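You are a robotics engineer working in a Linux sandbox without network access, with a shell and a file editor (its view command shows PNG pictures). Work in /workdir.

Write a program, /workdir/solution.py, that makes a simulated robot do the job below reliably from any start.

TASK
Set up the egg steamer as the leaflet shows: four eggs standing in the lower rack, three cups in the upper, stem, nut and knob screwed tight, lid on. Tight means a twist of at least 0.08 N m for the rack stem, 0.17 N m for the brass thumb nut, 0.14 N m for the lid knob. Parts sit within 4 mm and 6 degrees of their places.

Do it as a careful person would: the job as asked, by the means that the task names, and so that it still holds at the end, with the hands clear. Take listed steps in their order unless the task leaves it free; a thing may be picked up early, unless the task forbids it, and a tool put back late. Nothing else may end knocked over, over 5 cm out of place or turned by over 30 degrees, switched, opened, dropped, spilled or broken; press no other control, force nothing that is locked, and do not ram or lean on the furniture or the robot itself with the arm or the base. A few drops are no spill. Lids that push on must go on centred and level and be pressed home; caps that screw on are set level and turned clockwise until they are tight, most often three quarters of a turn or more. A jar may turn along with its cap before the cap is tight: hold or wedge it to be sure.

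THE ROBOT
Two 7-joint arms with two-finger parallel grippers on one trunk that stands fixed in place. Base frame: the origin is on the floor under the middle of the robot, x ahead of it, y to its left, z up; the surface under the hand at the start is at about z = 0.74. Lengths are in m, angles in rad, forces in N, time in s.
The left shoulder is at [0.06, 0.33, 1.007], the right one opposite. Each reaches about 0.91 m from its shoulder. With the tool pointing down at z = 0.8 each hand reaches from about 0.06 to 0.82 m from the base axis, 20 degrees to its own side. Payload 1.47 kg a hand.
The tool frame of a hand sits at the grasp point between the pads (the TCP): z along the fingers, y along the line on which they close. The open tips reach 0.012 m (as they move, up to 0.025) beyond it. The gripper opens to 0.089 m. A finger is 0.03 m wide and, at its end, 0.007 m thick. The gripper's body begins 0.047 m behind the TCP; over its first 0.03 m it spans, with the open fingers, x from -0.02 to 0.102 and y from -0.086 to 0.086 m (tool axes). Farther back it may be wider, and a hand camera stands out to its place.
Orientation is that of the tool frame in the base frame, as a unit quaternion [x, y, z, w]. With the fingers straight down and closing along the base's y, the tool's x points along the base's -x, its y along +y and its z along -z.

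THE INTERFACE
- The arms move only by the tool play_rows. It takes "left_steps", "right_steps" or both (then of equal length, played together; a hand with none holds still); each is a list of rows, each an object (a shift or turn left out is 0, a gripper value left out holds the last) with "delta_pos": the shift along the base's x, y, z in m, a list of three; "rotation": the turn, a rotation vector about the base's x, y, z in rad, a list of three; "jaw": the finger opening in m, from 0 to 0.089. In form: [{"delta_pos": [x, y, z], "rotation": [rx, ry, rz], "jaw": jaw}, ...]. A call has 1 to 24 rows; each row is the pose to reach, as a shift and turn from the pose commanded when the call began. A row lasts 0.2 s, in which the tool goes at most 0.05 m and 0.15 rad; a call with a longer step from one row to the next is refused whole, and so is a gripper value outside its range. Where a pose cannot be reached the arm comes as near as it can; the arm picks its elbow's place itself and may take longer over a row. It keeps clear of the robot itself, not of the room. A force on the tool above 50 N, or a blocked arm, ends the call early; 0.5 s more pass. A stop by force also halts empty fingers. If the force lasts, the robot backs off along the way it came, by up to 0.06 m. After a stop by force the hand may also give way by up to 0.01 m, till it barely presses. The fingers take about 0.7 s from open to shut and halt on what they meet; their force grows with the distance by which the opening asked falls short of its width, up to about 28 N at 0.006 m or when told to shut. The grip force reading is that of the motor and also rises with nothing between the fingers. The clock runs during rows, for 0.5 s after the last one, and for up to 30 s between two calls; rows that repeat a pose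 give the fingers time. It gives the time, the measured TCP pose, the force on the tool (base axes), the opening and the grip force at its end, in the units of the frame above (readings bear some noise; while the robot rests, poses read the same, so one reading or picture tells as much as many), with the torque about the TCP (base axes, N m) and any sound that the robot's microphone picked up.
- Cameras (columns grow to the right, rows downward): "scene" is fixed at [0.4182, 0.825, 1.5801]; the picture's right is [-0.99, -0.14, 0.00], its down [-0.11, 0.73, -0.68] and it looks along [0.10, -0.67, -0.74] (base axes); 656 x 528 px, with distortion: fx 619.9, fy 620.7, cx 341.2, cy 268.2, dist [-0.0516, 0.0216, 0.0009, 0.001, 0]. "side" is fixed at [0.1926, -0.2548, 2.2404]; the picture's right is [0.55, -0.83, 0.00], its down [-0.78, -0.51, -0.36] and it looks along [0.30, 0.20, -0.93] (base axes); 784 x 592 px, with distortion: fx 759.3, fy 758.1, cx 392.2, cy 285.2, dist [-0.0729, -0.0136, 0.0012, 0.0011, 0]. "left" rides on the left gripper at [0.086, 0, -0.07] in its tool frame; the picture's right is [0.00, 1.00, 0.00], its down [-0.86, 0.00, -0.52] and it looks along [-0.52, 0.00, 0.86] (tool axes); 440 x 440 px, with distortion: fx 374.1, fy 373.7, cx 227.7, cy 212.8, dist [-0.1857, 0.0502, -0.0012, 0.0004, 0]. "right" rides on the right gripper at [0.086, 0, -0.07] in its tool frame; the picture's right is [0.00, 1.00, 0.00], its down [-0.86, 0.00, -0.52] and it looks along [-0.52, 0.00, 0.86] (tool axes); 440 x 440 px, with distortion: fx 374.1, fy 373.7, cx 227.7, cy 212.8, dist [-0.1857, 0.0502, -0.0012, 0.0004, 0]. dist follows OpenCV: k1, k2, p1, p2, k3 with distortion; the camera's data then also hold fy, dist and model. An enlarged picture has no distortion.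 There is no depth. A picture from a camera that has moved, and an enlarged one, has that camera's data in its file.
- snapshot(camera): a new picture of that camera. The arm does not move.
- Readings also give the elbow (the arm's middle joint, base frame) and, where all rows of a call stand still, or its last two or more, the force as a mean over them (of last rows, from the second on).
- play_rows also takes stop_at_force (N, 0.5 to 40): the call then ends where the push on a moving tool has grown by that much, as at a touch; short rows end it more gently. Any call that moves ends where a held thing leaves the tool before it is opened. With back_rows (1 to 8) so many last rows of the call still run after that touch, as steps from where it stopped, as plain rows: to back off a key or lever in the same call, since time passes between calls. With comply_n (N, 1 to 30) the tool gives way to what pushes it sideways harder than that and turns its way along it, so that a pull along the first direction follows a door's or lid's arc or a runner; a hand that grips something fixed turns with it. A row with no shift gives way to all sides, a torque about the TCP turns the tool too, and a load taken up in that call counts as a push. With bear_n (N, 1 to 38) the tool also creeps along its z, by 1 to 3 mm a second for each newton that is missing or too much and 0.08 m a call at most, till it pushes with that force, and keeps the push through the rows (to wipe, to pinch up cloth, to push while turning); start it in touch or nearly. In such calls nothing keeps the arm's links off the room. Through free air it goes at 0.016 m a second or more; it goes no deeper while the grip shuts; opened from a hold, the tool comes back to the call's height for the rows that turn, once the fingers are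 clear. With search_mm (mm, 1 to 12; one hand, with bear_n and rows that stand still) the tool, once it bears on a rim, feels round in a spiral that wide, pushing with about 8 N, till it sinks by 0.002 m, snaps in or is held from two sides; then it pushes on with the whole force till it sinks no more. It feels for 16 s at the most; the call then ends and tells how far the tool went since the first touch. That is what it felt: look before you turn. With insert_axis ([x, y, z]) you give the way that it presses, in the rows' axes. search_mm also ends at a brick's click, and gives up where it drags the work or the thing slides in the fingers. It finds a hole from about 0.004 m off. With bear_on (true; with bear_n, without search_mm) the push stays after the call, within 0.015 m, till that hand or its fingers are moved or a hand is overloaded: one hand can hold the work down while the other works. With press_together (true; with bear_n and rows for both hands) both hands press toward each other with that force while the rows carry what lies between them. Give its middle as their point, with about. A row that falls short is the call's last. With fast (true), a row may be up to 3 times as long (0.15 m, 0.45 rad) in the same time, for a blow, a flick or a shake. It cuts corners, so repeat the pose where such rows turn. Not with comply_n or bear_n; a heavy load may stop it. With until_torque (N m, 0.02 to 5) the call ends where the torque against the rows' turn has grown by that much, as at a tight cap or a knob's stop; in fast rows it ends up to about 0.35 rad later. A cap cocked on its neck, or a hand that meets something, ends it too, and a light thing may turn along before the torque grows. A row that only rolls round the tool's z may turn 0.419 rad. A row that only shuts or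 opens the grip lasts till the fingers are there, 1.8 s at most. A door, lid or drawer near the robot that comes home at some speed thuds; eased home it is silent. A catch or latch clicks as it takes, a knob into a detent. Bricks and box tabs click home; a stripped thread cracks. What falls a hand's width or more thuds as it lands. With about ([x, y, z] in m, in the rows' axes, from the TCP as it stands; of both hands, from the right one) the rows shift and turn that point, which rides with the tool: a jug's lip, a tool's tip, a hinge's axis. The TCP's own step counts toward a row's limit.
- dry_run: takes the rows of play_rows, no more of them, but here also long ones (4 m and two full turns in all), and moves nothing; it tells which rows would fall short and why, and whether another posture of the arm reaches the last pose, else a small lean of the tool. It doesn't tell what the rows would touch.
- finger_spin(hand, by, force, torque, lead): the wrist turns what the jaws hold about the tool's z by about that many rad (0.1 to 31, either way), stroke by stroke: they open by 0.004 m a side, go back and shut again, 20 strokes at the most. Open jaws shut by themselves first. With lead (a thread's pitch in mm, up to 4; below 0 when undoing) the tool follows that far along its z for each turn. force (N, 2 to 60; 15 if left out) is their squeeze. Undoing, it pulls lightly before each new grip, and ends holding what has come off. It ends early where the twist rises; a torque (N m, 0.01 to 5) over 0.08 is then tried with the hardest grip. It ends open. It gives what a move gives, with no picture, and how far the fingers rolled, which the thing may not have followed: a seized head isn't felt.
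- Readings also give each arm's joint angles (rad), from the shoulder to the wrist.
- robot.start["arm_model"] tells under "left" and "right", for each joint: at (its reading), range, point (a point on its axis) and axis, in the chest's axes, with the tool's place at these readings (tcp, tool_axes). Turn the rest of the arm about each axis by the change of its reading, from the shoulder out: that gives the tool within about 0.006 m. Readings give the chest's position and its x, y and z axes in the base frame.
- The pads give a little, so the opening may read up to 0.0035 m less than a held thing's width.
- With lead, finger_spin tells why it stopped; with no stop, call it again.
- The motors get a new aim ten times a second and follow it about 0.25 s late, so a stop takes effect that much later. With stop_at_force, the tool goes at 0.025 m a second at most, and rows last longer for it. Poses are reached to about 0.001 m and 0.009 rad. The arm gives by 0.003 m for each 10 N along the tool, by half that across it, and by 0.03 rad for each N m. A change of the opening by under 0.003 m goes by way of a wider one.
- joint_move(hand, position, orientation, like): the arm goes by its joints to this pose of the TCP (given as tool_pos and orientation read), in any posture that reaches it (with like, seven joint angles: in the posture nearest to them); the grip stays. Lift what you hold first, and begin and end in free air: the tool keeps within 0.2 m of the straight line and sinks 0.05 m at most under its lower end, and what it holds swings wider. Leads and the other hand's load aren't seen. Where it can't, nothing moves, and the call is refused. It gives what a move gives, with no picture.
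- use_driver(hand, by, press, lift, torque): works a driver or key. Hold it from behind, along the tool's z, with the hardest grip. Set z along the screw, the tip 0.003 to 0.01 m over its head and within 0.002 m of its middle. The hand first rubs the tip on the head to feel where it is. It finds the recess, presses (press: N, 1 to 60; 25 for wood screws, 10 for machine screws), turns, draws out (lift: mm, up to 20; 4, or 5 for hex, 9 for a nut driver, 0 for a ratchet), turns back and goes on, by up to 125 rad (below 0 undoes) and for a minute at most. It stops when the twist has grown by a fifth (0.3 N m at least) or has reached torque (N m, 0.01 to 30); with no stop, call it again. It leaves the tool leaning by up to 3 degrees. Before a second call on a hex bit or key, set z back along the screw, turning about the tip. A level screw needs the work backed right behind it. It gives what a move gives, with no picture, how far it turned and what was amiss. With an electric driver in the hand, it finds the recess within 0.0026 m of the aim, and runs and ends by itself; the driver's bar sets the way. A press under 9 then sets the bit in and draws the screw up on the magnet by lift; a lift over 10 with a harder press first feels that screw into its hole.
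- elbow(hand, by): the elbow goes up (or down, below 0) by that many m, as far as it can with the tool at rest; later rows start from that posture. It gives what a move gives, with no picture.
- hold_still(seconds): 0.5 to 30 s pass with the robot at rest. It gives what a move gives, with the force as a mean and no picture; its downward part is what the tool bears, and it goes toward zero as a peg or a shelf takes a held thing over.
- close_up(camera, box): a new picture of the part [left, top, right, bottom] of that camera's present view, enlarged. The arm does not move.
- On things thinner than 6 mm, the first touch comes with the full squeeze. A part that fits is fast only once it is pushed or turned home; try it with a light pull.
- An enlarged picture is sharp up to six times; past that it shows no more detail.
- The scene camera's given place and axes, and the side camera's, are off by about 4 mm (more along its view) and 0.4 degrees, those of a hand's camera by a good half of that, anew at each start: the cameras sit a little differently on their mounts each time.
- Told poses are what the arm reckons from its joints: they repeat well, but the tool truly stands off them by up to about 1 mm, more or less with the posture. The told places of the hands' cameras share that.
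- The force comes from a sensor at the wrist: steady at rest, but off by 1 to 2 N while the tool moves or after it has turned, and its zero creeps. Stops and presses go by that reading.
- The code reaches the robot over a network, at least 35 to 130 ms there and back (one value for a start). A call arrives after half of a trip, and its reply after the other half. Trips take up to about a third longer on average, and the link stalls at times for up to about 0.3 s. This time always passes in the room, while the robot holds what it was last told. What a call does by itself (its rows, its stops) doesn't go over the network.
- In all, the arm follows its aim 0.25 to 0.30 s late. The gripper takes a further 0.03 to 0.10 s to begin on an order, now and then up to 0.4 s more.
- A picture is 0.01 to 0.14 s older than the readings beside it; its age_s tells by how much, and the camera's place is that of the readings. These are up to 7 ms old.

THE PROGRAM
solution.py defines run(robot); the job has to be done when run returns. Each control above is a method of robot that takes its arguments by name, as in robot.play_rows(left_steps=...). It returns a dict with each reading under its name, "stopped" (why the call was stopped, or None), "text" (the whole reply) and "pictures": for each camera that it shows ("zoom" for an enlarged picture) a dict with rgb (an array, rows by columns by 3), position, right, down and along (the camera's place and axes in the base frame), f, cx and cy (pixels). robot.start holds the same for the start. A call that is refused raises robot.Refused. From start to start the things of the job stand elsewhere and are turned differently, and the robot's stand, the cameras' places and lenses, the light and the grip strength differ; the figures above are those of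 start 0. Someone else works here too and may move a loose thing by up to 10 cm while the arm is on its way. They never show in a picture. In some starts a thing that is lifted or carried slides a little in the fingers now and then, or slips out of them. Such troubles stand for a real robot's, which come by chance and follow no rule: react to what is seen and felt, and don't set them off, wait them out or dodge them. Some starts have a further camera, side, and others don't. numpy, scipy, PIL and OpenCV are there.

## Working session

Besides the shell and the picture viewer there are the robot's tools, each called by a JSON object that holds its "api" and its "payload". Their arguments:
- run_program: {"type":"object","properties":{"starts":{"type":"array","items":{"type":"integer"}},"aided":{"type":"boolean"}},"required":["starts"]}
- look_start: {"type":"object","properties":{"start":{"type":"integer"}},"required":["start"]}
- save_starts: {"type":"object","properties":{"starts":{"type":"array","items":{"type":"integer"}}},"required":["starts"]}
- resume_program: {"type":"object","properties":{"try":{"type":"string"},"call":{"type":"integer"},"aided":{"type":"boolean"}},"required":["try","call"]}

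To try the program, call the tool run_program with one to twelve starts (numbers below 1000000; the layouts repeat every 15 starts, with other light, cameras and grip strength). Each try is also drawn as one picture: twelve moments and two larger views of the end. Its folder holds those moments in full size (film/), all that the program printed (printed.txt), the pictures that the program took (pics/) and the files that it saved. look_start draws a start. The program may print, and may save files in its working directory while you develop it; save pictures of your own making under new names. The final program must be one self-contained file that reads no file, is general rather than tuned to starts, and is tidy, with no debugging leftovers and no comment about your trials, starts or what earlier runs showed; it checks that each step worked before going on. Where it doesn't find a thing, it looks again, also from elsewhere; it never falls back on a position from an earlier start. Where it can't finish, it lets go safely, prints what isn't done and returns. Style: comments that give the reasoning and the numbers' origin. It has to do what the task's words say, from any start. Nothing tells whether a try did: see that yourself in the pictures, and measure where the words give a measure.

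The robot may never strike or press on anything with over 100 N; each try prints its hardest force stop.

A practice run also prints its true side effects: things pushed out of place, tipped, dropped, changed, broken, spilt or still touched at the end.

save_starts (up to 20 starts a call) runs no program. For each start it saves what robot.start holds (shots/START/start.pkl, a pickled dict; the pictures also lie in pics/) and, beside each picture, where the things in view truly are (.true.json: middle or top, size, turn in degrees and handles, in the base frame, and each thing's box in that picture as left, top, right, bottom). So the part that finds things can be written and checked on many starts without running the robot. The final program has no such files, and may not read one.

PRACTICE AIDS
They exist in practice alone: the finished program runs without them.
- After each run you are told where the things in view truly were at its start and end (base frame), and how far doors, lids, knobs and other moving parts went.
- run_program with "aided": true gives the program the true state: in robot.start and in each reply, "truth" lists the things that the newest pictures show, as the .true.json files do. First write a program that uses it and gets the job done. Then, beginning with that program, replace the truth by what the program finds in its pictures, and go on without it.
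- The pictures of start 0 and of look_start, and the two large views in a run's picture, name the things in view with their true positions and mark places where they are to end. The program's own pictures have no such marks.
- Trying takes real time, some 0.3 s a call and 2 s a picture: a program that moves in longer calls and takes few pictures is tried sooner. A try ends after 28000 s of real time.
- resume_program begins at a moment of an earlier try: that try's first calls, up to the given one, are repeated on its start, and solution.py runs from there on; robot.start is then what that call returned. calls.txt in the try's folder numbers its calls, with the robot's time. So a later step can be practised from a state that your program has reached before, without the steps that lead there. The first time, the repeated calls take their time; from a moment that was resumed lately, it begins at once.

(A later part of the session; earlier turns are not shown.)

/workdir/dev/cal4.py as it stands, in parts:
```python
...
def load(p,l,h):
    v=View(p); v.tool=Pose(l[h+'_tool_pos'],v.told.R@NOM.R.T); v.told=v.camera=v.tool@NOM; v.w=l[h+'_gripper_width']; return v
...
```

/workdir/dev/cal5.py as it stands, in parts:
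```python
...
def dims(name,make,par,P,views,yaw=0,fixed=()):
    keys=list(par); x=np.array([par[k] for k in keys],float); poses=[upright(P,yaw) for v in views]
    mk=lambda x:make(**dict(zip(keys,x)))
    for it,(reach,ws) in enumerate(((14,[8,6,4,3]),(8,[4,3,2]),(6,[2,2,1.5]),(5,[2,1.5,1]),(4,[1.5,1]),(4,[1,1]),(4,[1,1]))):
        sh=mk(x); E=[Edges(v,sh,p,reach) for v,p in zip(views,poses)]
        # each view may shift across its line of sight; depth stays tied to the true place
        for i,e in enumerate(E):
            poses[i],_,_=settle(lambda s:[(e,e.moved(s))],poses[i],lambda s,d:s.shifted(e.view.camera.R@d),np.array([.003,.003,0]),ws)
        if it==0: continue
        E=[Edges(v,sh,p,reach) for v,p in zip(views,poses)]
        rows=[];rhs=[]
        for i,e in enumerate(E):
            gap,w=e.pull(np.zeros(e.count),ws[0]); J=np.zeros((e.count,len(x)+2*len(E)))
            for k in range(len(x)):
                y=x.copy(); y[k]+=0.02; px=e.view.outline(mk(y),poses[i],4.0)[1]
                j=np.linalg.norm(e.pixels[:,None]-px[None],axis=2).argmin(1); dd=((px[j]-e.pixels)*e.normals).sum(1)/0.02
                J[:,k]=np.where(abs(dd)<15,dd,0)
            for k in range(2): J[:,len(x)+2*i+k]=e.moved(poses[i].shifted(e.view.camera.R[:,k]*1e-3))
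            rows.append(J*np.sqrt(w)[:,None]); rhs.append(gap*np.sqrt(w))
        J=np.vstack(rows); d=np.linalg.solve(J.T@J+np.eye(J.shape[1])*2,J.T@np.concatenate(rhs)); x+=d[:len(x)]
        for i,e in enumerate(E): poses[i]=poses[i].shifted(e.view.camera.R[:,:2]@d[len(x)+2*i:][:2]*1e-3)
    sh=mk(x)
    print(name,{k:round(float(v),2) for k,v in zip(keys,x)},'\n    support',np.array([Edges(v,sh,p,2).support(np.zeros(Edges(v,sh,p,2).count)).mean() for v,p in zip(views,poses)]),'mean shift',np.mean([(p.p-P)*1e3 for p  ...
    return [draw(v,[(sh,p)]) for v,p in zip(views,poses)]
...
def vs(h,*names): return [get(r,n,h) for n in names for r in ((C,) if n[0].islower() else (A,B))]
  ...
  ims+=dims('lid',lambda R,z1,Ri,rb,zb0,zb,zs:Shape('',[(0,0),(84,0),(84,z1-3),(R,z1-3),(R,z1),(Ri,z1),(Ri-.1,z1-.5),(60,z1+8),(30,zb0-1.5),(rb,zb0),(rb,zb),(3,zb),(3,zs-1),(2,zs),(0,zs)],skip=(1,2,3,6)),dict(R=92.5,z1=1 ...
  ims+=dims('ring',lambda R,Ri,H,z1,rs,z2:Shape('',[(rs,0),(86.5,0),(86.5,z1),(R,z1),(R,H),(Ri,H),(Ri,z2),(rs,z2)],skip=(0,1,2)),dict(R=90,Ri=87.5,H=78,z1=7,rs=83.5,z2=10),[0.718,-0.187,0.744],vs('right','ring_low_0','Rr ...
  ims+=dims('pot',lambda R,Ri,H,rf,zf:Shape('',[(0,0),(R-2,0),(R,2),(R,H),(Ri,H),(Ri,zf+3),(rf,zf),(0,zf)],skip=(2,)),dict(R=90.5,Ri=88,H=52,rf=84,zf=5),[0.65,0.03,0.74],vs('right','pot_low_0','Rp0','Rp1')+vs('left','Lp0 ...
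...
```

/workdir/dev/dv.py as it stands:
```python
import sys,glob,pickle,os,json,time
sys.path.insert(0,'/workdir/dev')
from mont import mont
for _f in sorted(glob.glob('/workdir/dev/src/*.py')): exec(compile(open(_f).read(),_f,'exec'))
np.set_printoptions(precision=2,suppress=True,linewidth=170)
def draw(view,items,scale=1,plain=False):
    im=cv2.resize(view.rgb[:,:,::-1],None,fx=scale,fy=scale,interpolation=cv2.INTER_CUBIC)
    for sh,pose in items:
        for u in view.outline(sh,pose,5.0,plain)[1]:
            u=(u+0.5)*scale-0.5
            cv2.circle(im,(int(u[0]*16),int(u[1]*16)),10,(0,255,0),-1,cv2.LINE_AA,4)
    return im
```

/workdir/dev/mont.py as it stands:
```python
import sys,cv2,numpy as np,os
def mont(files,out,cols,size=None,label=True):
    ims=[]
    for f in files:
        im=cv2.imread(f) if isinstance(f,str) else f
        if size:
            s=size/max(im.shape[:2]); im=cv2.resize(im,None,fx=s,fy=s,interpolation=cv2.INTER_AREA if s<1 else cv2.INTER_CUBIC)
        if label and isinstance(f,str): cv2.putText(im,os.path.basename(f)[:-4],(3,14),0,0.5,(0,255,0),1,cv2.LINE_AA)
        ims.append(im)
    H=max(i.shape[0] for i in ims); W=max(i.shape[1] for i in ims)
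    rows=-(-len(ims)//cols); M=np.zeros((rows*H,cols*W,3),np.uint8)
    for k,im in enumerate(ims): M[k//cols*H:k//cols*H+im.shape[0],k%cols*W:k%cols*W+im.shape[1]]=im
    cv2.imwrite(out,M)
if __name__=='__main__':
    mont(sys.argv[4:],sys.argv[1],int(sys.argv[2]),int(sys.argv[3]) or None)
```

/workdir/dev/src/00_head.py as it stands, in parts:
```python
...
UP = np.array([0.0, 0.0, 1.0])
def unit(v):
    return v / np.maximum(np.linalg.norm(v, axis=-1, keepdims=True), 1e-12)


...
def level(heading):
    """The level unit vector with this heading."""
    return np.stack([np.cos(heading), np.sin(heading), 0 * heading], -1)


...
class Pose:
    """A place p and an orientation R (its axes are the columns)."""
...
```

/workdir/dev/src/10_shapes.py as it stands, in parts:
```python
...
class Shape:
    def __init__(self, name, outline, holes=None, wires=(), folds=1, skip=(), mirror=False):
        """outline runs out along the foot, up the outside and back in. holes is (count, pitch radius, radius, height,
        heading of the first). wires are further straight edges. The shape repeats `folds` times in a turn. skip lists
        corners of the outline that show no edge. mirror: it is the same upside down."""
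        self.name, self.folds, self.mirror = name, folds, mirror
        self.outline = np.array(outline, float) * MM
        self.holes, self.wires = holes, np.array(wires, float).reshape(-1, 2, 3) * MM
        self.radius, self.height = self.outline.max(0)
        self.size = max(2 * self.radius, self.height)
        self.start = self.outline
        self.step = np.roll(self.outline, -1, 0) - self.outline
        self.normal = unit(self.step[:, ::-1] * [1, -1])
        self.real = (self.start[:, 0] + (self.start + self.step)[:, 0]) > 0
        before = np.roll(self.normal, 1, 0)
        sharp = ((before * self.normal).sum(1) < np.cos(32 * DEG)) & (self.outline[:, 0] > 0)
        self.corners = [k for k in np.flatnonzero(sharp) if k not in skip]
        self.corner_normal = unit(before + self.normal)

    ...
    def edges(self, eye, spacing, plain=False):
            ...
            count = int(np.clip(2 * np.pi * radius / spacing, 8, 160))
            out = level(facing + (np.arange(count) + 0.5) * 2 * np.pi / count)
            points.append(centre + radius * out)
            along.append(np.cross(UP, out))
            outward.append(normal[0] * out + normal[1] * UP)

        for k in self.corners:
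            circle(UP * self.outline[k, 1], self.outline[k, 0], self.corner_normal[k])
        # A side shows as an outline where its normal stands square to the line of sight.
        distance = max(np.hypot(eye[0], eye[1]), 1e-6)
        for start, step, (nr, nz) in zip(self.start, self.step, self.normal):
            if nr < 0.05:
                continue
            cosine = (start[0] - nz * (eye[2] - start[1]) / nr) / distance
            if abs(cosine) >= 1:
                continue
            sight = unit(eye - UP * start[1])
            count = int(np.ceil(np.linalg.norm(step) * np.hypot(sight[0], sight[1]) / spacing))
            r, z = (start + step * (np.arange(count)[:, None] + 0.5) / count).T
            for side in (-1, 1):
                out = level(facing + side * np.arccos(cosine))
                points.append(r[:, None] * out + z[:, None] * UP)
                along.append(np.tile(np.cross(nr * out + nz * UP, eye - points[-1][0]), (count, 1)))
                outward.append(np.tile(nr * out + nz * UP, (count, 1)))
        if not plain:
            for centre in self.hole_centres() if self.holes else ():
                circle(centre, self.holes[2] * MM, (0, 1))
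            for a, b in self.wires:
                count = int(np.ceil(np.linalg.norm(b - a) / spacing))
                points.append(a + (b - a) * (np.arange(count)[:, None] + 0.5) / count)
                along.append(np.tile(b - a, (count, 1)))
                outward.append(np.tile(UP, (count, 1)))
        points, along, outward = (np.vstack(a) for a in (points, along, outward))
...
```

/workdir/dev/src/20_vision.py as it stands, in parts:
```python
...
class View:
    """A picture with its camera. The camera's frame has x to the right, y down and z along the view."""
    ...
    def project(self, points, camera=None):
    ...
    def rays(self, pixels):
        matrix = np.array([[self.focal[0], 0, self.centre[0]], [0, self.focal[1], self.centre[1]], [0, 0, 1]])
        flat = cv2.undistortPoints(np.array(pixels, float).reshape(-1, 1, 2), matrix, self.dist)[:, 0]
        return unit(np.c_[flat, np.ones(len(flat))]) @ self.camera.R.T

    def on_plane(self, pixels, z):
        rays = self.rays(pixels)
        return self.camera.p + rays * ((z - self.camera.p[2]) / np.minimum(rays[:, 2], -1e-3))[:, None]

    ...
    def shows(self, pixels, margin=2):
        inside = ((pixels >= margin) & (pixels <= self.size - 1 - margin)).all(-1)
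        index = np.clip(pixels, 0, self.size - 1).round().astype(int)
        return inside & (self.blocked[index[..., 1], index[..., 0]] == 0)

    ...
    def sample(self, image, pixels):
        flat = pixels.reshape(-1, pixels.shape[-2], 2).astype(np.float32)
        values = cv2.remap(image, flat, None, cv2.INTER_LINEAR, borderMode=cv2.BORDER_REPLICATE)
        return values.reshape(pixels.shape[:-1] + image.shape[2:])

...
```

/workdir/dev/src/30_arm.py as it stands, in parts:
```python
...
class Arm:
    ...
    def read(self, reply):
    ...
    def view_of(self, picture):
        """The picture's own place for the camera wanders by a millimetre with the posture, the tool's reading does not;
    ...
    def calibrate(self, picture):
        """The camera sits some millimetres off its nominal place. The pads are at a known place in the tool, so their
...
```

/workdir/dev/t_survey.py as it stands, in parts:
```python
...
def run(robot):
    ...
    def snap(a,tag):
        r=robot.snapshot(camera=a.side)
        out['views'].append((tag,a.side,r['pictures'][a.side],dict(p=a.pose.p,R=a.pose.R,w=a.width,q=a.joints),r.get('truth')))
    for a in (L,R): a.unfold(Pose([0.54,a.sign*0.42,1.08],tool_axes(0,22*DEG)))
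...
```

{"api": "run_program", "payload": {"starts": [24,25,26,27,28,29,30], "aided": true}}

```text
start 24: the program ran to its end; ended at 24 s after 20 calls; force stops 0; side effects: none; picture: runs/010_start24/film.png
truly, at the start (base frame, m): steamer pot middle [0.65, -0.02, 0.766], turned -90.0 degrees; egg rack middle [0.576, 0.328, 0.769], turned -90.0 degrees; steamer ring middle [0.718, -0.237, 0.783], turned -90.0 degrees; cup rack middle [0.724, 0.192, 0.752], turned -90.0 degrees; glass steamer lid middle [0.583, -0.362, 0.765], turned -90.0 degrees; brown hen egg middle [0.428, -0.036, 0.768], turned 114.0 degrees; brown hen egg middle [0.528, 0.136, 0.775], turned -90.0 degrees; brown hen egg middle [0.396, 0.237, 0.768], turned 116.0 degrees; brown hen egg middle [0.596, 0.136, 0.775], turned -90.0 degrees; poaching cup middle [0.706, 0.38, 0.756], turned -90.0 degrees; poaching cup middle [0.898, 0.313, 0.752], turned 57.0 degrees; poaching cup middle [0.563, -0.169, 0.756], turned -54.0 degrees; rack stem middle [0.775, -0.405, 0.782], turned -90.0 degrees; brass thumb nut middle [0.87, -0.46, 0.746], turned 13.0 degrees; grey lid tray middle [0.65, -0.3, 0.747], turned -90.0 degrees; grey egg tray middle [0.65, 0.26, 0.748], turned -90.0 degrees
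truly, at the end (base frame, m): steamer pot middle [0.65, -0.02, 0.766], turned -90.0 degrees; egg rack middle [0.576, 0.328, 0.769], turned -90.0 degrees; steamer ring middle [0.718, -0.237, 0.783], turned -90.0 degrees; cup rack middle [0.724, 0.192, 0.752], turned -90.0 degrees; glass steamer lid middle [0.583, -0.362, 0.765], turned -90.0 degrees; brown hen egg middle [0.428, -0.036, 0.768], turned 114.0 degrees; brown hen egg middle [0.528, 0.136, 0.775], turned -90.0 degrees; brown hen egg middle [0.396, 0.237, 0.768], turned 116.0 degrees; brown hen egg middle [0.596, 0.136, 0.775], turned -90.0 degrees; poaching cup middle [0.706, 0.38, 0.756], turned -90.0 degrees; poaching cup middle [0.898, 0.313, 0.752], turned 57.0 degrees; poaching cup middle [0.563, -0.169, 0.756], turned -54.0 degrees; rack stem middle [0.775, -0.405, 0.782], turned -90.0 degrees; brass thumb nut middle [0.87, -0.46, 0.746], turned 13.0 degrees; lid knob middle [0.717, -0.396, 0.757], turned -35.0 degrees; grey lid tray middle [0.65, -0.3, 0.747], turned -90.0 degrees

start 25: the program ran to its end; ended at 24 s after 20 calls; force stops 0; side effects: none; picture: runs/010_start25/film.png
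truly, at the start (base frame, m): steamer pot middle [0.657, -0.018, 0.766], turned -92.0 degrees; egg rack middle [0.524, 0.385, 0.768], turned 177.0 degrees; steamer ring middle [0.714, -0.231, 0.783], turned -91.0 degrees; cup rack middle [0.724, 0.192, 0.752], turned -90.0 degrees; glass steamer lid middle [0.577, -0.354, 0.765], turned -91.0 degrees; brown hen egg middle [0.387, 0.156, 0.768], turned 177.0 degrees; brown hen egg middle [0.528, 0.136, 0.775], turned -90.0 degrees; brown hen egg middle [0.593, 0.252, 0.772], turned -16.0 degrees; brown hen egg middle [0.468, -0.059, 0.768], turned -155.0 degrees; poaching cup middle [0.706, 0.38, 0.756], turned -90.0 degrees; poaching cup middle [0.843, 0.484, 0.752], turned 2.0 degrees; poaching cup middle [0.545, -0.211, 0.756], turned -25.0 degrees; rack stem middle [0.769, -0.4, 0.782], turned -91.0 degrees; brass thumb nut middle [0.821, -0.498, 0.746], turned -14.0 degrees; lid knob middle [0.832, -0.444, 0.755], turned 0.0 degrees; grey lid tray middle [0.645, -0.293, 0.747], turned -91.0 degrees
truly, at the end (base frame, m): steamer pot middle [0.657, -0.018, 0.766], turned -92.0 degrees; egg rack middle [0.524, 0.385, 0.768], turned 177.0 degrees; steamer ring middle [0.714, -0.231, 0.783], turned -91.0 degrees; cup rack middle [0.724, 0.192, 0.752], turned -90.0 degrees; glass steamer lid middle [0.577, -0.354, 0.765], turned -91.0 degrees; brown hen egg middle [0.387, 0.156, 0.768], turned 177.0 degrees; brown hen egg middle [0.528, 0.136, 0.775], turned -90.0 degrees; brown hen egg middle [0.593, 0.252, 0.772], turned -16.0 degrees; brown hen egg middle [0.468, -0.059, 0.768], turned -155.0 degrees; poaching cup middle [0.706, 0.38, 0.756], turned -90.0 degrees; poaching cup middle [0.843, 0.484, 0.752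], turned 2.0 degrees; poaching cup middle [0.545, -0.211, 0.756], turned -25.0 degrees; rack stem middle [0.769, -0.4, 0.782], turned -91.0 degrees; brass thumb nut middle [0.821, -0.498, 0.746], turned -14.0 degrees; lid knob middle [0.832, -0.444, 0.755], turned 0.0 degrees; grey lid tray middle [0.645, -0.293, 0.747], turned -91.0 degrees

start 26: the program ran to its end; ended at 24 s after 20 calls; force stops 0; side effects: none; picture: runs/010_start26/film.png
truly, at the start (base frame, m): steamer pot middle [0.643, 0.028, 0.766], turned -88.0 degrees; egg rack middle [0.481, 0.399, 0.768], turned -118.0 degrees; steamer ring middle [0.718, -0.187, 0.783], turned -90.0 degrees; cup rack middle [0.724, 0.242, 0.752], turned -90.0 degrees; glass steamer lid middle [0.583, -0.312, 0.765], turned -90.0 degrees; brown hen egg middle [0.651, 0.374, 0.772], turned -114.0 degrees; brown hen egg middle [0.413, 0.219, 0.761], turned -84.0 degrees; brown hen egg middle [0.441, 0.149, 0.768], turned 1.0 degrees; brown hen egg middle [0.445, 0.072, 0.768], turned 56.0 degrees; poaching cup middle [0.928, 0.375, 0.752], turned 161.0 degrees; poaching cup middle [0.732, 0.435, 0.756], turned 65.0 degrees; poaching cup middle [0.539, -0.143, 0.756], turned -38.0 degrees; rack stem middle [0.775, -0.355, 0.782], turned -90.0 degrees; brass thumb nut middle [0.646, -0.452, 0.746], turned 158.0 degrees; lid knob middle [0.895, -0.37, 0.753], turned -164.0 degrees; grey lid tray middle [0.65, -0.25, 0.747], turned -90.0 degrees
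truly, at the end (base frame, m): steamer pot middle [0.643, 0.028, 0.766], turned -88.0 degrees; egg rack middle [0.481, 0.399, 0.768], turned -118.0 degrees; steamer ring middle [0.718, -0.187, 0.783], turned -90.0 degrees; cup rack middle [0.724, 0.242, 0.752], turned -90.0 degrees; glass steamer lid middle [0.583, -0.312, 0.765], turned -90.0 degrees; brown hen egg middle [0.651, 0.374, 0.772], turned -114.0 degrees; brown hen egg middle [0.413, 0.219, 0.761], turned -84.0 degrees; brown hen egg middle [0.441, 0.149, 0.768], turned 1.0 degrees; brown hen egg middle [0.445, 0.072, 0.768], turned 56.0 degrees; poaching cup middle [0.928, 0.375, 0.752], turned 161.0 degrees; poaching cup middle [0.732, 0.435, 0.756], turned 65.0 degrees; poaching cup middle [0.539, -0.143, 0.756], turned -38.0 degrees; rack stem middle [0.775, -0.355, 0.782], turned -90.0 degrees; brass thumb nut middle [0.646, -0.452, 0.746], turned 158.0 degrees; lid knob middle [0.895, -0.37, 0.753], turned -164.0 degrees; grey egg tray middle [0.65, 0.31, 0.748], turned -90.0 degrees

start 27: the program ran to its end; ended at 24 s after 20 calls; force stops 0; side effects: none; picture: runs/010_start27/film.png
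truly, at the start (base frame, m): steamer pot middle [0.65, 0.03, 0.766], turned -90.0 degrees; egg rack middle [0.576, 0.378, 0.769], turned -90.0 degrees; steamer ring middle [0.718, -0.187, 0.783], turned -90.0 degrees; cup rack middle [0.724, 0.242, 0.752], turned -90.0 degrees; glass steamer lid middle [0.583, -0.312, 0.765], turned -90.0 degrees; brown hen egg middle [0.429, 0.264, 0.768], turned 140.0 degrees; brown hen egg middle [0.456, 0.099, 0.768], turned 173.0 degrees; brown hen egg middle [0.561, 0.236, 0.768], turned 177.0 degrees; brown hen egg middle [0.447, 0.02, 0.768], turned 52.0 degrees; poaching cup middle [0.918, 0.355, 0.752], turned 106.0 degrees; poaching cup middle [0.741, 0.386, 0.756], turned 37.0 degrees; poaching cup middle [0.407, -0.159, 0.752], turned 125.0 degrees; rack stem middle [0.775, -0.355, 0.782], turned -90.0 degrees; brass thumb nut middle [0.766, -0.449, 0.746], turned -19.0 degrees; lid knob middle [0.873, -0.463, 0.753], turned -89.0 degrees; grey lid tray middle [0.65, -0.25, 0.747], turned -90.0 degrees
truly, at the end (base frame, m): steamer pot middle [0.65, 0.03, 0.766], turned -90.0 degrees; egg rack middle [0.576, 0.378, 0.769], turned -90.0 degrees; steamer ring middle [0.718, -0.187, 0.783], turned -90.0 degrees; cup rack middle [0.724, 0.242, 0.752], turned -90.0 degrees; glass steamer lid middle [0.583, -0.312, 0.765], turned -90.0 degrees; brown hen egg middle [0.429, 0.264, 0.768], turned 140.0 degrees; brown hen egg middle [0.456, 0.099, 0.768], turned 173.0 degrees; brown hen egg middle [0.561, 0.236, 0.768], turned 177.0 degrees; brown hen egg middle [0.447, 0.02, 0.768], turned 52.0 degrees; poaching cup middle [0.918, 0.355, 0.752], turned 106.0 degrees; poaching cup middle [0.741, 0.386, 0.756], turned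 37.0 degrees; poaching cup middle [0.407, -0.159, 0.752], turned 125.0 degrees; rack stem middle [0.775, -0.355, 0.782], turned -90.0 degrees; brass thumb nut middle [0.766, -0.449, 0.746], turned -19.0 degrees; lid knob middle [0.873, -0.463, 0.753], turned -89.0 degrees; grey egg tray middle [0.65, 0.31, 0.748], turned -90.0 degrees

start 28: the program ran to its end; ended at 25 s after 20 calls; force stops 0; side effects: none; picture: runs/010_start28/film.png
truly, at the start (base frame, m): steamer pot middle [0.643, 0.031, 0.766], turned -92.0 degrees; egg rack middle [0.544, 0.434, 0.768], turned 176.0 degrees; steamer ring middle [0.718, -0.187, 0.783], turned -90.0 degrees; cup rack middle [0.724, 0.242, 0.752], turned -90.0 degrees; glass steamer lid middle [0.583, -0.312, 0.765], turned -90.0 degrees; brown hen egg middle [0.506, 0.22, 0.772], turned 100.0 degrees; brown hen egg middle [0.419, 0.142, 0.768], turned 30.0 degrees; brown hen egg middle [0.596, 0.254, 0.775], turned -90.0 degrees; brown hen egg middle [0.421, -0.008, 0.768], turned 2.0 degrees; poaching cup middle [0.756, 0.43, 0.756], turned 81.0 degrees; poaching cup middle [0.919, 0.367, 0.752], turned -80.0 degrees; poaching cup middle [0.533, -0.163, 0.756], turned -26.0 degrees; rack stem middle [0.775, -0.355, 0.782], turned -90.0 degrees; brass thumb nut middle [0.848, -0.232, 0.746], turned 74.0 degrees; lid knob middle [0.885, -0.315, 0.753], turned 49.0 degrees; grey egg tray middle [0.65, 0.31, 0.748], turned -90.0 degrees
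truly, at the end (base frame, m): steamer pot middle [0.643, 0.031, 0.766], turned -92.0 degrees; egg rack middle [0.544, 0.434, 0.768], turned 176.0 degrees; steamer ring middle [0.718, -0.187, 0.783], turned -90.0 degrees; cup rack middle [0.724, 0.242, 0.752], turned -90.0 degrees; glass steamer lid middle [0.583, -0.312, 0.765], turned -90.0 degrees; brown hen egg middle [0.506, 0.22, 0.772], turned 100.0 degrees; brown hen egg middle [0.419, 0.142, 0.768], turned 30.0 degrees; brown hen egg middle [0.596, 0.254, 0.775], turned -90.0 degrees; brown hen egg middle [0.421, -0.008, 0.768], turned 2.0 degrees; poaching cup middle [0.756, 0.43, 0.756], turned 81.0 degrees; poaching cup middle [0.919, 0.367, 0.752], turned -80.0 degrees; poaching cup middle [0.533, -0.163, 0.756], turned -26.0 degrees; rack stem middle [0.775, -0.355, 0.782], turned -90.0 degrees; brass thumb nut middle [0.848, -0.232, 0.746], turned 74.0 degrees; lid knob middle [0.885, -0.315, 0.753], turned 49.0 degrees; grey egg tray middle [0.65, 0.31, 0.748], turned -90.0 degrees

start 29: the program ran to its end; ended at 23 s after 20 calls; force stops 0; side effects: none; picture: runs/010_start29/film.png
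truly, at the start (base frame, m): steamer pot middle [0.656, -0.029, 0.766], turned -89.0 degrees; egg rack middle [0.576, 0.328, 0.769], turned -90.0 degrees; steamer ring middle [0.718, -0.237, 0.783], turned -90.0 degrees; cup rack middle [0.724, 0.192, 0.752], turned -90.0 degrees; glass steamer lid middle [0.583, -0.362, 0.765], turned -90.0 degrees; brown hen egg middle [0.528, 0.204, 0.775], turned -90.0 degrees; brown hen egg middle [0.451, 0.146, 0.768], turned -91.0 degrees; brown hen egg middle [0.596, 0.204, 0.775], turned -90.0 degrees; brown hen egg middle [0.428, -0.047, 0.768], turned -163.0 degrees; poaching cup middle [0.706, 0.38, 0.756], turned -90.0 degrees; poaching cup middle [0.783, 0.393, 0.756], turned 136.0 degrees; poaching cup middle [0.439, -0.175, 0.752], turned -156.0 degrees; rack stem middle [0.775, -0.405, 0.782], turned -90.0 degrees; brass thumb nut middle [0.745, -0.362, 0.75], turned 54.0 degrees; lid knob middle [0.825, -0.467, 0.753], turned 118.0 degrees; grey egg tray middle [0.65, 0.26, 0.748], turned -90.0 degrees
truly, at the end (base frame, m): steamer pot middle [0.656, -0.029, 0.766], turned -89.0 degrees; egg rack middle [0.576, 0.328, 0.769], turned -90.0 degrees; steamer ring middle [0.718, -0.237, 0.783], turned -90.0 degrees; cup rack middle [0.724, 0.192, 0.752], turned -90.0 degrees; glass steamer lid middle [0.583, -0.362, 0.765], turned -90.0 degrees; brown hen egg middle [0.528, 0.204, 0.775], turned -90.0 degrees; brown hen egg middle [0.451, 0.146, 0.768], turned -91.0 degrees; brown hen egg middle [0.596, 0.204, 0.775], turned -90.0 degrees; brown hen egg middle [0.428, -0.047, 0.768], turned -163.0 degrees; poaching cup middle [0.706, 0.38, 0.756], turned -90.0 degrees; poaching cup middle [0.783, 0.393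, 0.756], turned 136.0 degrees; poaching cup middle [0.439, -0.175, 0.752], turned -156.0 degrees; rack stem middle [0.775, -0.405, 0.782], turned -90.0 degrees; brass thumb nut middle [0.745, -0.362, 0.75], turned 54.0 degrees; lid knob middle [0.825, -0.467, 0.753], turned 118.0 degrees; grey lid tray middle [0.65, -0.3, 0.747], turned -90.0 degrees

start 30: the program ran to its end; ended at 24 s after 20 calls; force stops 0; side effects: none; picture: runs/010_start30/film.png
truly, at the start (base frame, m): steamer pot middle [0.65, 0.03, 0.766], turned -90.0 degrees; egg rack middle [0.576, 0.378, 0.769], turned -90.0 degrees; steamer ring middle [0.718, -0.187, 0.783], turned -90.0 degrees; cup rack middle [0.724, 0.242, 0.752], turned -90.0 degrees; glass steamer lid middle [0.583, -0.312, 0.765], turned -90.0 degrees; brown hen egg middle [0.434, 0.058, 0.768], turned 13.0 degrees; brown hen egg middle [0.428, 0.235, 0.768], turned 85.0 degrees; brown hen egg middle [0.451, 0.159, 0.768], turned 83.0 degrees; brown hen egg middle [0.596, 0.186, 0.775], turned -90.0 degrees; poaching cup middle [0.741, 0.395, 0.756], turned -119.0 degrees; poaching cup middle [0.878, 0.323, 0.752], turned 100.0 degrees; poaching cup middle [0.424, -0.097, 0.752], turned -93.0 degrees; rack stem middle [0.775, -0.355, 0.782], turned -90.0 degrees; brass thumb nut middle [0.538, -0.193, 0.75], turned 5.0 degrees; lid knob middle [0.888, -0.384, 0.753], turned 107.0 degrees; grey egg tray middle [0.65, 0.31, 0.748], turned -90.0 degrees
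truly, at the end (base frame, m): steamer pot middle [0.65, 0.03, 0.766], turned -90.0 degrees; egg rack middle [0.576, 0.378, 0.769], turned -90.0 degrees; steamer ring middle [0.718, -0.187, 0.783], turned -90.0 degrees; cup rack middle [0.724, 0.242, 0.752], turned -90.0 degrees; glass steamer lid middle [0.583, -0.312, 0.765], turned -90.0 degrees; brown hen egg middle [0.434, 0.058, 0.768], turned 13.0 degrees; brown hen egg middle [0.428, 0.235, 0.768], turned 85.0 degrees; brown hen egg middle [0.451, 0.159, 0.768], turned 83.0 degrees; brown hen egg middle [0.596, 0.186, 0.775], turned -90.0 degrees; poaching cup middle [0.741, 0.395, 0.756], turned -119.0 degrees; poaching cup middle [0.878, 0.323, 0.752], turned 100.0 degrees; poaching cup middle [0.424, -0.097, 0.752], turned -93.0 degrees; rack stem middle [0.775, -0.355, 0.782], turned -90.0 degrees; brass thumb nut middle [0.538, -0.193, 0.75], turned 5.0 degrees; lid knob middle [0.888, -0.384, 0.753], turned 107.0 degrees; grey egg tray middle [0.65, 0.31, 0.748], turned -90.0 degrees
```

```bash
cd /workdir && python3 - <<'E'
import re
f='dev/src/10_shapes.py'; s=open(f).read()
a=s.index("        # A side shows as an outline"); b=s.index("        if not plain:")
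s=s[:a]+'''        # A side shows as an outline where it turns away from the eye: `limit` round from the eye's direction. Where
        # that angle jumps at a blunt corner, the outline runs along the corner.
        nr, nz = np.maximum(self.normal[:, 0], 1e-6), self.normal[:, 1]
        cosine = (self.start[:, 0] - nz * (eye[2] - self.start[:, 1]) / nr) / max(np.hypot(eye[0], eye[1]), 1e-6)
        limit = np.arccos(np.clip(cosine, -1, 1))
        for k in np.flatnonzero(self.real & (self.normal[:, 0] > -1e-6)):
            sight = unit(eye - UP * self.start[k, 1])
            pieces = [(self.step[k], 0.0, np.linalg.norm(self.step[k]) * np.hypot(sight[0], sight[1]))]
            pieces = pieces if abs(cosine[k]) < 1 else []
            if self.blunt[k]:
                pieces.append((np.zeros(2), limit[k - 1] - limit[k], abs(limit[k - 1] - limit[k]) * self.start[k, 0]))
            for step, arc, length in pieces:
                share = (np.arange(round(length / spacing + 0.1)) + 0.5) / max(round(length / spacing + 0.1), 1)
                r, z = (self.start[k] + step * share[:, None]).T
                for side in (-1, 1):
                    out = level(facing + side * (limit[k] + arc * share))
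                    points.append(r[:, None] * out + z[:, None] * UP)
                    outward.append(nr[k] * out + nz[k] * UP)
                    along.append(np.cross(UP, out) if arc else np.cross(outward[-1], eye - points[-1]))
'''+s[b:]
s=s.replace('''        self.corner_normal = unit''','''        convex = before[:, 0] * self.normal[:, 1] > before[:, 1] * self.normal[:, 0]
        self.blunt = ~sharp & convex & (before[:, 0] > -1e-6)
        self.corner_normal = unit''')
open(f,'w').write(s)
E
cat > /tmp/v.py <<'E'
exec(open('/workdir/dev/cal5.py').read().split("if __name__")[0])
ims=[]
def egg(R,H,zw,e1,e2):
    t=np.linspace(0,np.pi/2,8); u=np.linspace(0,np.pi/2,9)[1:]
    lo=np.c_[R*np.sin(t)**e1,zw-zw*np.cos(t)]; hi=np.c_[R*np.abs(np.cos(u)).round(9)*(1-e2/10*np.sin(u)),zw+(H-zw)*np.sin(u)]
    return Shape('',np.r_[lo,hi].round(5))
ims+=dims('egg',lambda R,H,zw,e1,e2:egg(R,H,zw,1+e1/10,e2),dict(R=21.8,H=56,zw=25,e1=0,e2=0),[0.428,0.235,0.74],vs('left','Le0','Le1','Le2'))[::2]
ims+=dims('knob',lambda r,R,z1,H,c:Shape('',[(0,0),(r,0),(r,z1),(R,z1),(R,H-c),(R-.134*c,H-c/2),(R-c/2,H-.134*c),(R-c,H),(0,H)]),dict(r=11,R=18,z1=15,H=26,c=2),[0.888,-0.384,0.74],vs('right','knob_low_0','Rk0'))[:3]
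ims+=dims('pot',lambda R,Ri,rf,zf,H=52:Shape('',[(0,0),(R-2,0),(R,2),(R,H),(Ri,H),(Ri,zf+3),(rf,zf),(0,zf)],skip=(2,)),dict(R=90,Ri=87.7,rf=84,zf=5),[0.65,0.03,0.74],vs('right','pot_low_0','Rp0','Rp1')+vs('left','Lp0'))[:4]
mont(ims,'/tmp/a.png',5,380)
E
python3 /tmp/v.py
```

```text
Traceback (most recent call last):
  File "/tmp/v.py", line 1, in <module>
    exec(open('/workdir/dev/cal5.py').read().split("if __name__")[0])
    ~~~~^^^^^^^^^^^^^^^^^^^^^^^^^^^^^^^^^^^^^^^^^^^^^^^^^^^^^^^^^^^^^
  File "<string>", line 1
    exec(open('/workdir/dev/cal4.py').read().split("
                                                   ^
SyntaxError: unterminated string literal (detected at line 1)
```

View /tmp/a.png

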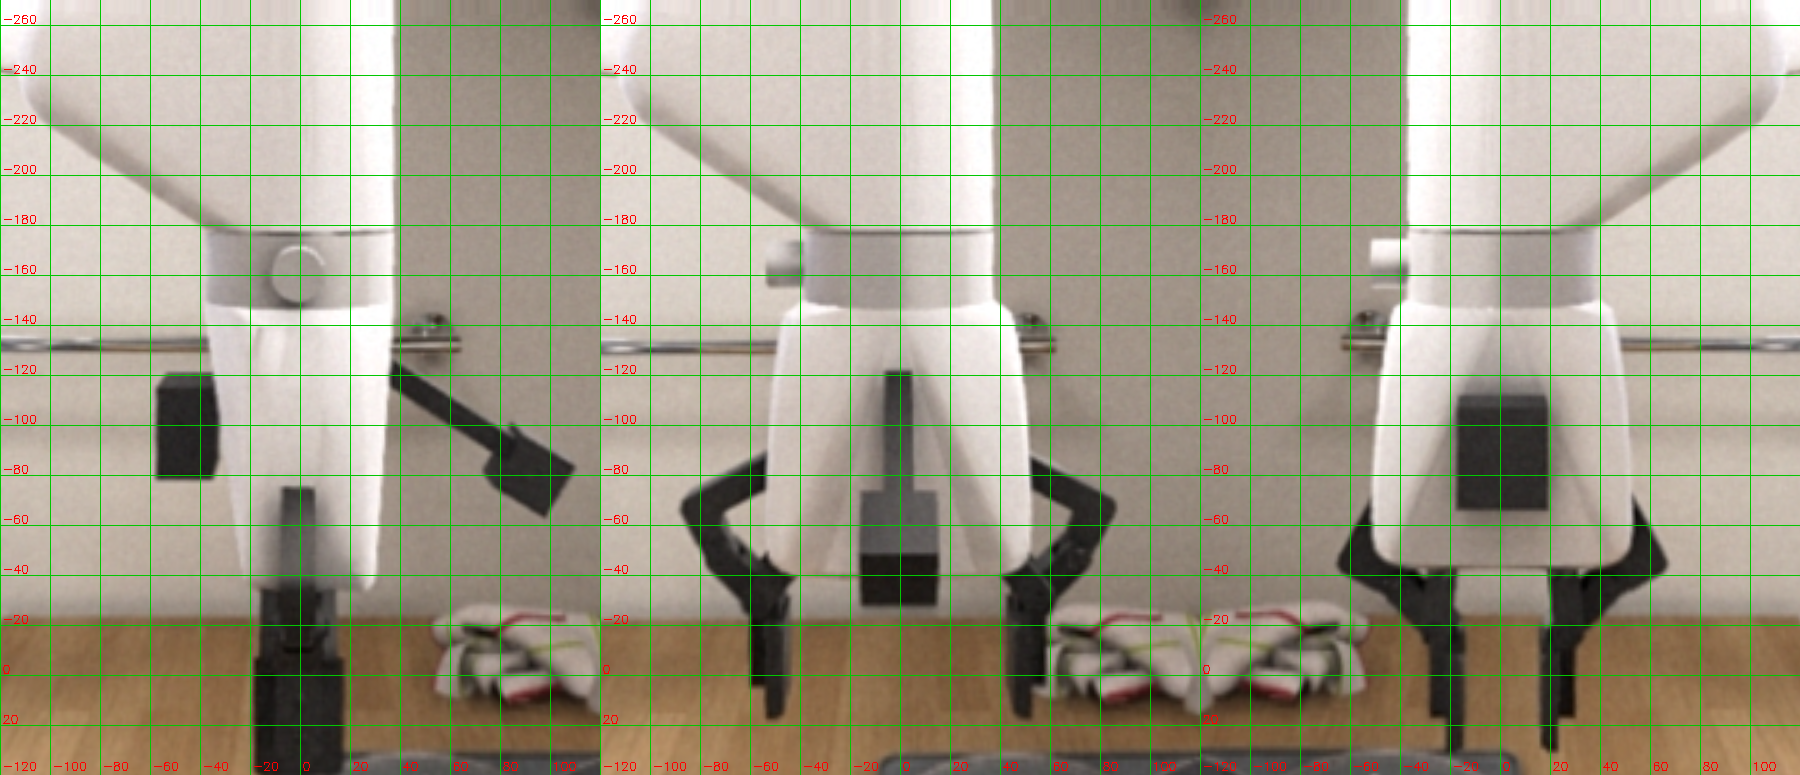

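```bash
cd /workdir && sed -i '1s/.*/exec(open("\/workdir\/dev\/cal5.py").read().split("\\nif __name__")[0])/' /tmp/v.py && python3 /tmp/v.py
```

```text
egg {'R': 22.06, 'H': 56.26, 'zw': 25.56, 'e1': -0.23, 'e2': 0.61} 
    support [0.79 0.65 0.79 0.75 0.68 0.61] mean shift [ 0.04 -0.25  0.34]
knob {'r': 10.73, 'R': 17.85, 'z1': 15.76, 'H': 25.83, 'c': 2.74} 
    support [0.77 0.79 0.72] mean shift [-0.37  1.65  0.36]
pot {'R': 89.9, 'Ri': 89.09, 'rf': 85.21, 'zf': 3.66} 
    support [0.51 0.63 0.66 0.5  0.64 0.7  0.56] mean shift [-0.52  0.3   0.19]
```

View /tmp/a.png

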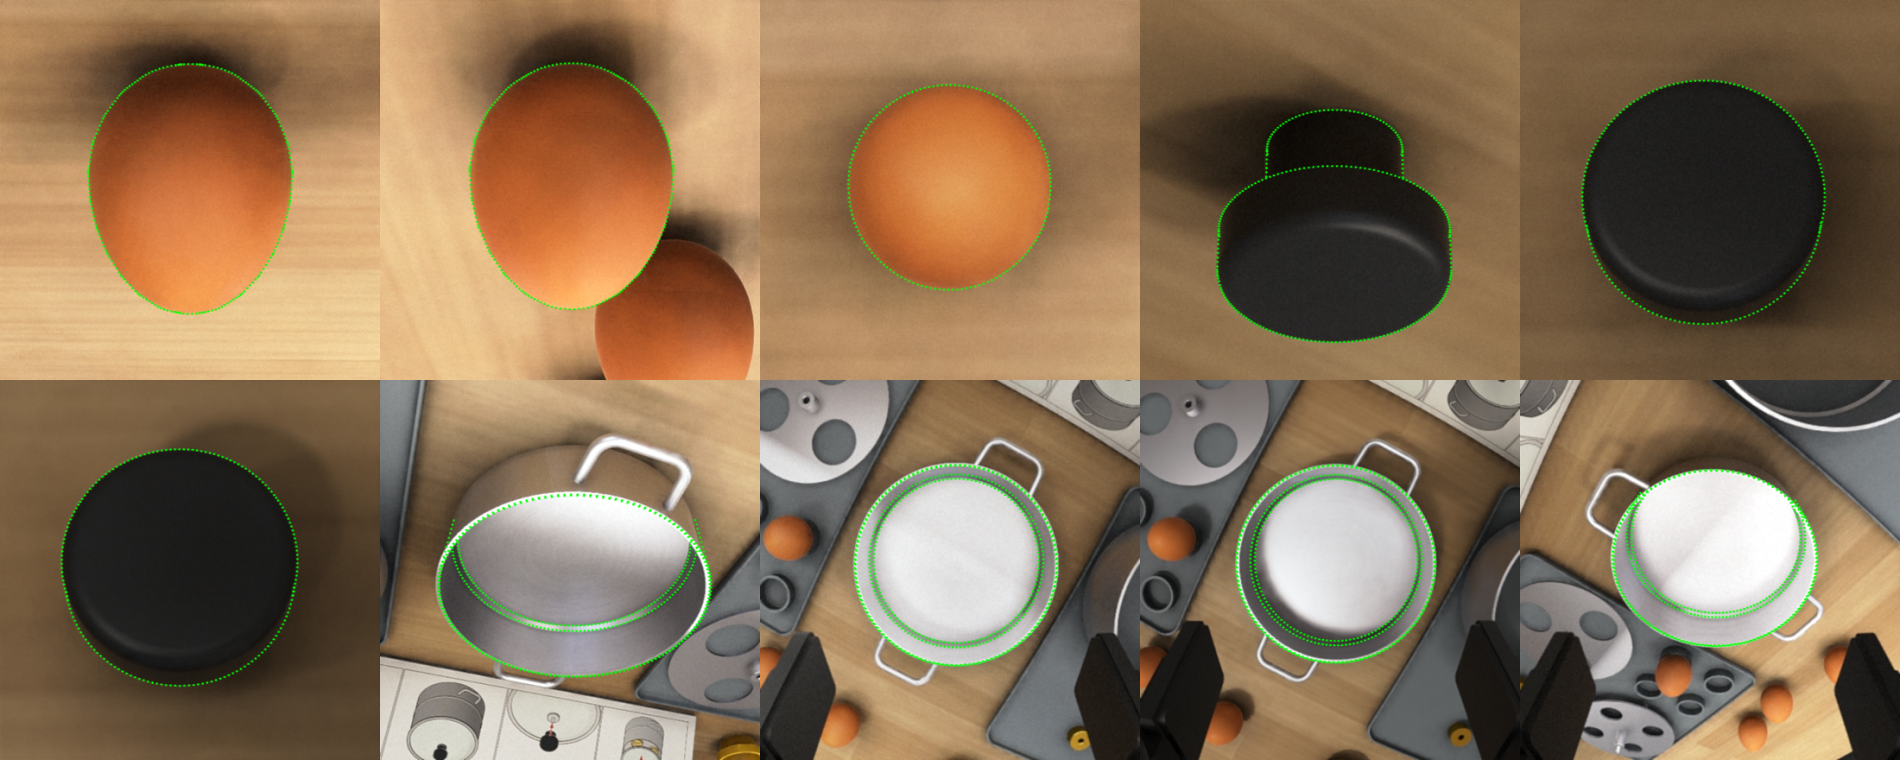

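```bash
cd /workdir && cat >> dev/dv.py <<'E'
def load_survey(n):
    d=pickle.load(open(glob.glob(f'/workdir/runs/0[01][90]_start{n}/survey.pkl')[0],'rb'))
    class RB: start=d['start']
    arms={s:Arm(RB,s) for s in ('left','right')}
    for s,a in arms.items(): a.calibrate(d['start']['pictures'][s])
    views=[];T={}
    for t,s,p,a,tr in d['views']:
        A=arms[s]; A.pose=Pose(a['p'],a['R']); A.width=a['w']; v=A.view_of(p); v.tag=t; views.append(v)
        if not v.blocked.any(): v.blocked[265:,:115]=1; v.blocked[265:,335:]=1
        for x in tr:
            if not any(y['name']==x['name'] and np.linalg.norm(np.subtract(y['centre'],x['centre']))<0.004 for y in T.values()): T[len(T)]=x
    return arms,views,list(T.values())
def rect(v,z,x0,x1,y0,y1,res=0.001):
    Y,X=np.meshgrid(np.arange(y1,y0,-res),np.arange(x1,x0,-res)); P=np.dstack([X,Y,X*0+z]); px=v.project(P)
    return v.sample(v.rgb,px)[:,:,::-1]*v.shows(px)[...,None]
def tri(views,pix):
    A=np.zeros((3,3));b=np.zeros(3)
    for v,p in zip(views,pix):
        r=v.rays([p])[0]; M=np.eye(3)-np.outer(r,r); A+=M; b+=M@v.camera.p
    return np.linalg.solve(A,b)
E
cat > /tmp/v.py <<'E'
exec(open("/workdir/dev/cal5.py").read().split("\nif __name__")[0].replace("((14,[8,6,4,3]),(8,[4,3,2]),(6,[2,2,1.5]),(5,[2,1.5,1]),","((10,[6,4,3,2,1.5,1]),(4,[1,1]),(4,[1,1]),(4,[1,1]),"))
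ims=[]
def handles(xo,xi,yo,yi,z):
    W=[]
    for s in (-1,1):
        for x in (xo,xi): W.append([[s*x,-13,z],[s*x,13,z]])
        for y in (yo,yi,-yo,-yi): W.append([[s*93,y,z],[s*112,y,z]])
    return W
ims+=dims('pot',lambda R,Ri,rf,xo,xi,yo,yi,z,H=52:Shape('',[(0,0),(R-3,0),(R,3),(R,H),(Ri,H),(Ri,5),(rf,5),(0,5)],skip=(2,),wires=handles(xo,xi,yo,yi,z)),dict(R=89.7,Ri=87.2,rf=84,xo=123.5,xi=118,yo=27,yi=22,z=42),[0.65,0.03,0.74],vs('right','pot_low_0','Rp0','Rp1')+vs('left','Lp0'))[:3]
ims+=dims('ring',lambda R,Ri,z1,rs,z2,H=78:Shape('',[(rs,0),(86.5,0),(86.5,z1),(R,z1),(R,H),(Ri,H),(Ri,z2),(rs,z2)],skip=(0,1,2)),dict(R=89.7,Ri=87.2,z1=6,rs=84,z2=9),[0.718,-0.187,0.744],vs('right','ring_low_0','Rr0','Rs0','Rs1'))[:2]
ims+=dims('holder',lambda R,Ri,H:Shape('',[(Ri,0),(R,0),(R,H),(Ri,H)],skip=(0,)),dict(R=20,Ri=17,H=12),[0.528,0.254,0.744],vs('left','Ls0','L02','L03','L00','Lp0'))[:1]
def tray(a,b,H,w):
    W=[]
    for d in (0,w):
      for s in (-1,1): W+=[[[s*(a-d),-140,H],[s*(a-d),140,H]],[[-145,s*(b-d),H],[145,s*(b-d),H]]]
    return Shape('',[(0,0),(1,0),(1,1),(0,1)],wires=W,skip=(1,2))
ims+=dims('tray',tray,dict(a=165,b=160,H=9,w=4),[0.65,0.31,0.74],vs('left','Ls0','L02','L03','L00','Ls1'))[:1]
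def leaf(w,x0,z0,x1,z1):
    return Shape('',[(0,0),(1,0),(1,1),(0,1)],wires=[[[x0,-w,z0],[x0,w,z0]]]+[[[x0,s*w,z0],[x1,s*w,z1]] for s in (-1,1)],skip=(1,2))
V=vs('left','Ls0','Ls1')+vs('right','Rs0','Rs1')
print(tri([V[0],V[2]],[(297,76),(173,241)]),tri([V[4],V[6]],[(107,91),(243,226)]),[V[2].on_plane([(173,241)],.745),V[6].on_plane([(243,226)],.745)])
s=pickle.load(open('shots/0/start.pkl','rb')); sc=View(s['pictures']['scene'])
print(sc.rays([(9,203),(121,58),(152,327)]),sc.camera.p)
mont(ims,'/tmp/a.png',4,440)
E
python3 /tmp/v.py
```

```text
pot {'R': 90.37, 'Ri': 88.09, 'rf': 84.0, 'xo': 121.25, 'xi': 118.45, 'yo': 27.85, 'yi': 25.21, 'z': 41.94} 
    support [0.53 0.51 0.7  0.56 0.57 0.7  0.63] mean shift [-0.55  0.3   0.2 ]
ring {'R': 90.44, 'Ri': 87.73, 'z1': 6.57, 'rs': 83.67, 'z2': 10.72} 
    support [0.74 0.92 0.91 0.84 0.83 0.85 0.9 ] mean shift [-0.33  0.71  0.11]
holder {'R': 20.28, 'Ri': 17.26, 'H': 12.49} 
    support [0.7  0.69 0.93 0.87 0.81 0.75 0.82 0.79 0.81 0.64] mean shift [-0.18 -0.22  0.16]
tray {'a': 162.56, 'b': 157.72, 'H': 11.42, 'w': 1.88} 
    support [0.73 0.58 0.6  0.55 0.59 0.48 0.65 0.59 0.72 0.62] mean shift [0.36 0.73 0.22]
[0.83 0.24 0.75] [ 0.82 -0.18  0.77] [array([[0.83, 0.24, 0.75]]), array([[ 0.85, -0.18,  0.74]])]
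[[ 0.57 -0.58 -0.58]
 [ 0.44 -0.78 -0.45]
 [ 0.37 -0.53 -0.76]] [0.42 0.82 1.58]
```

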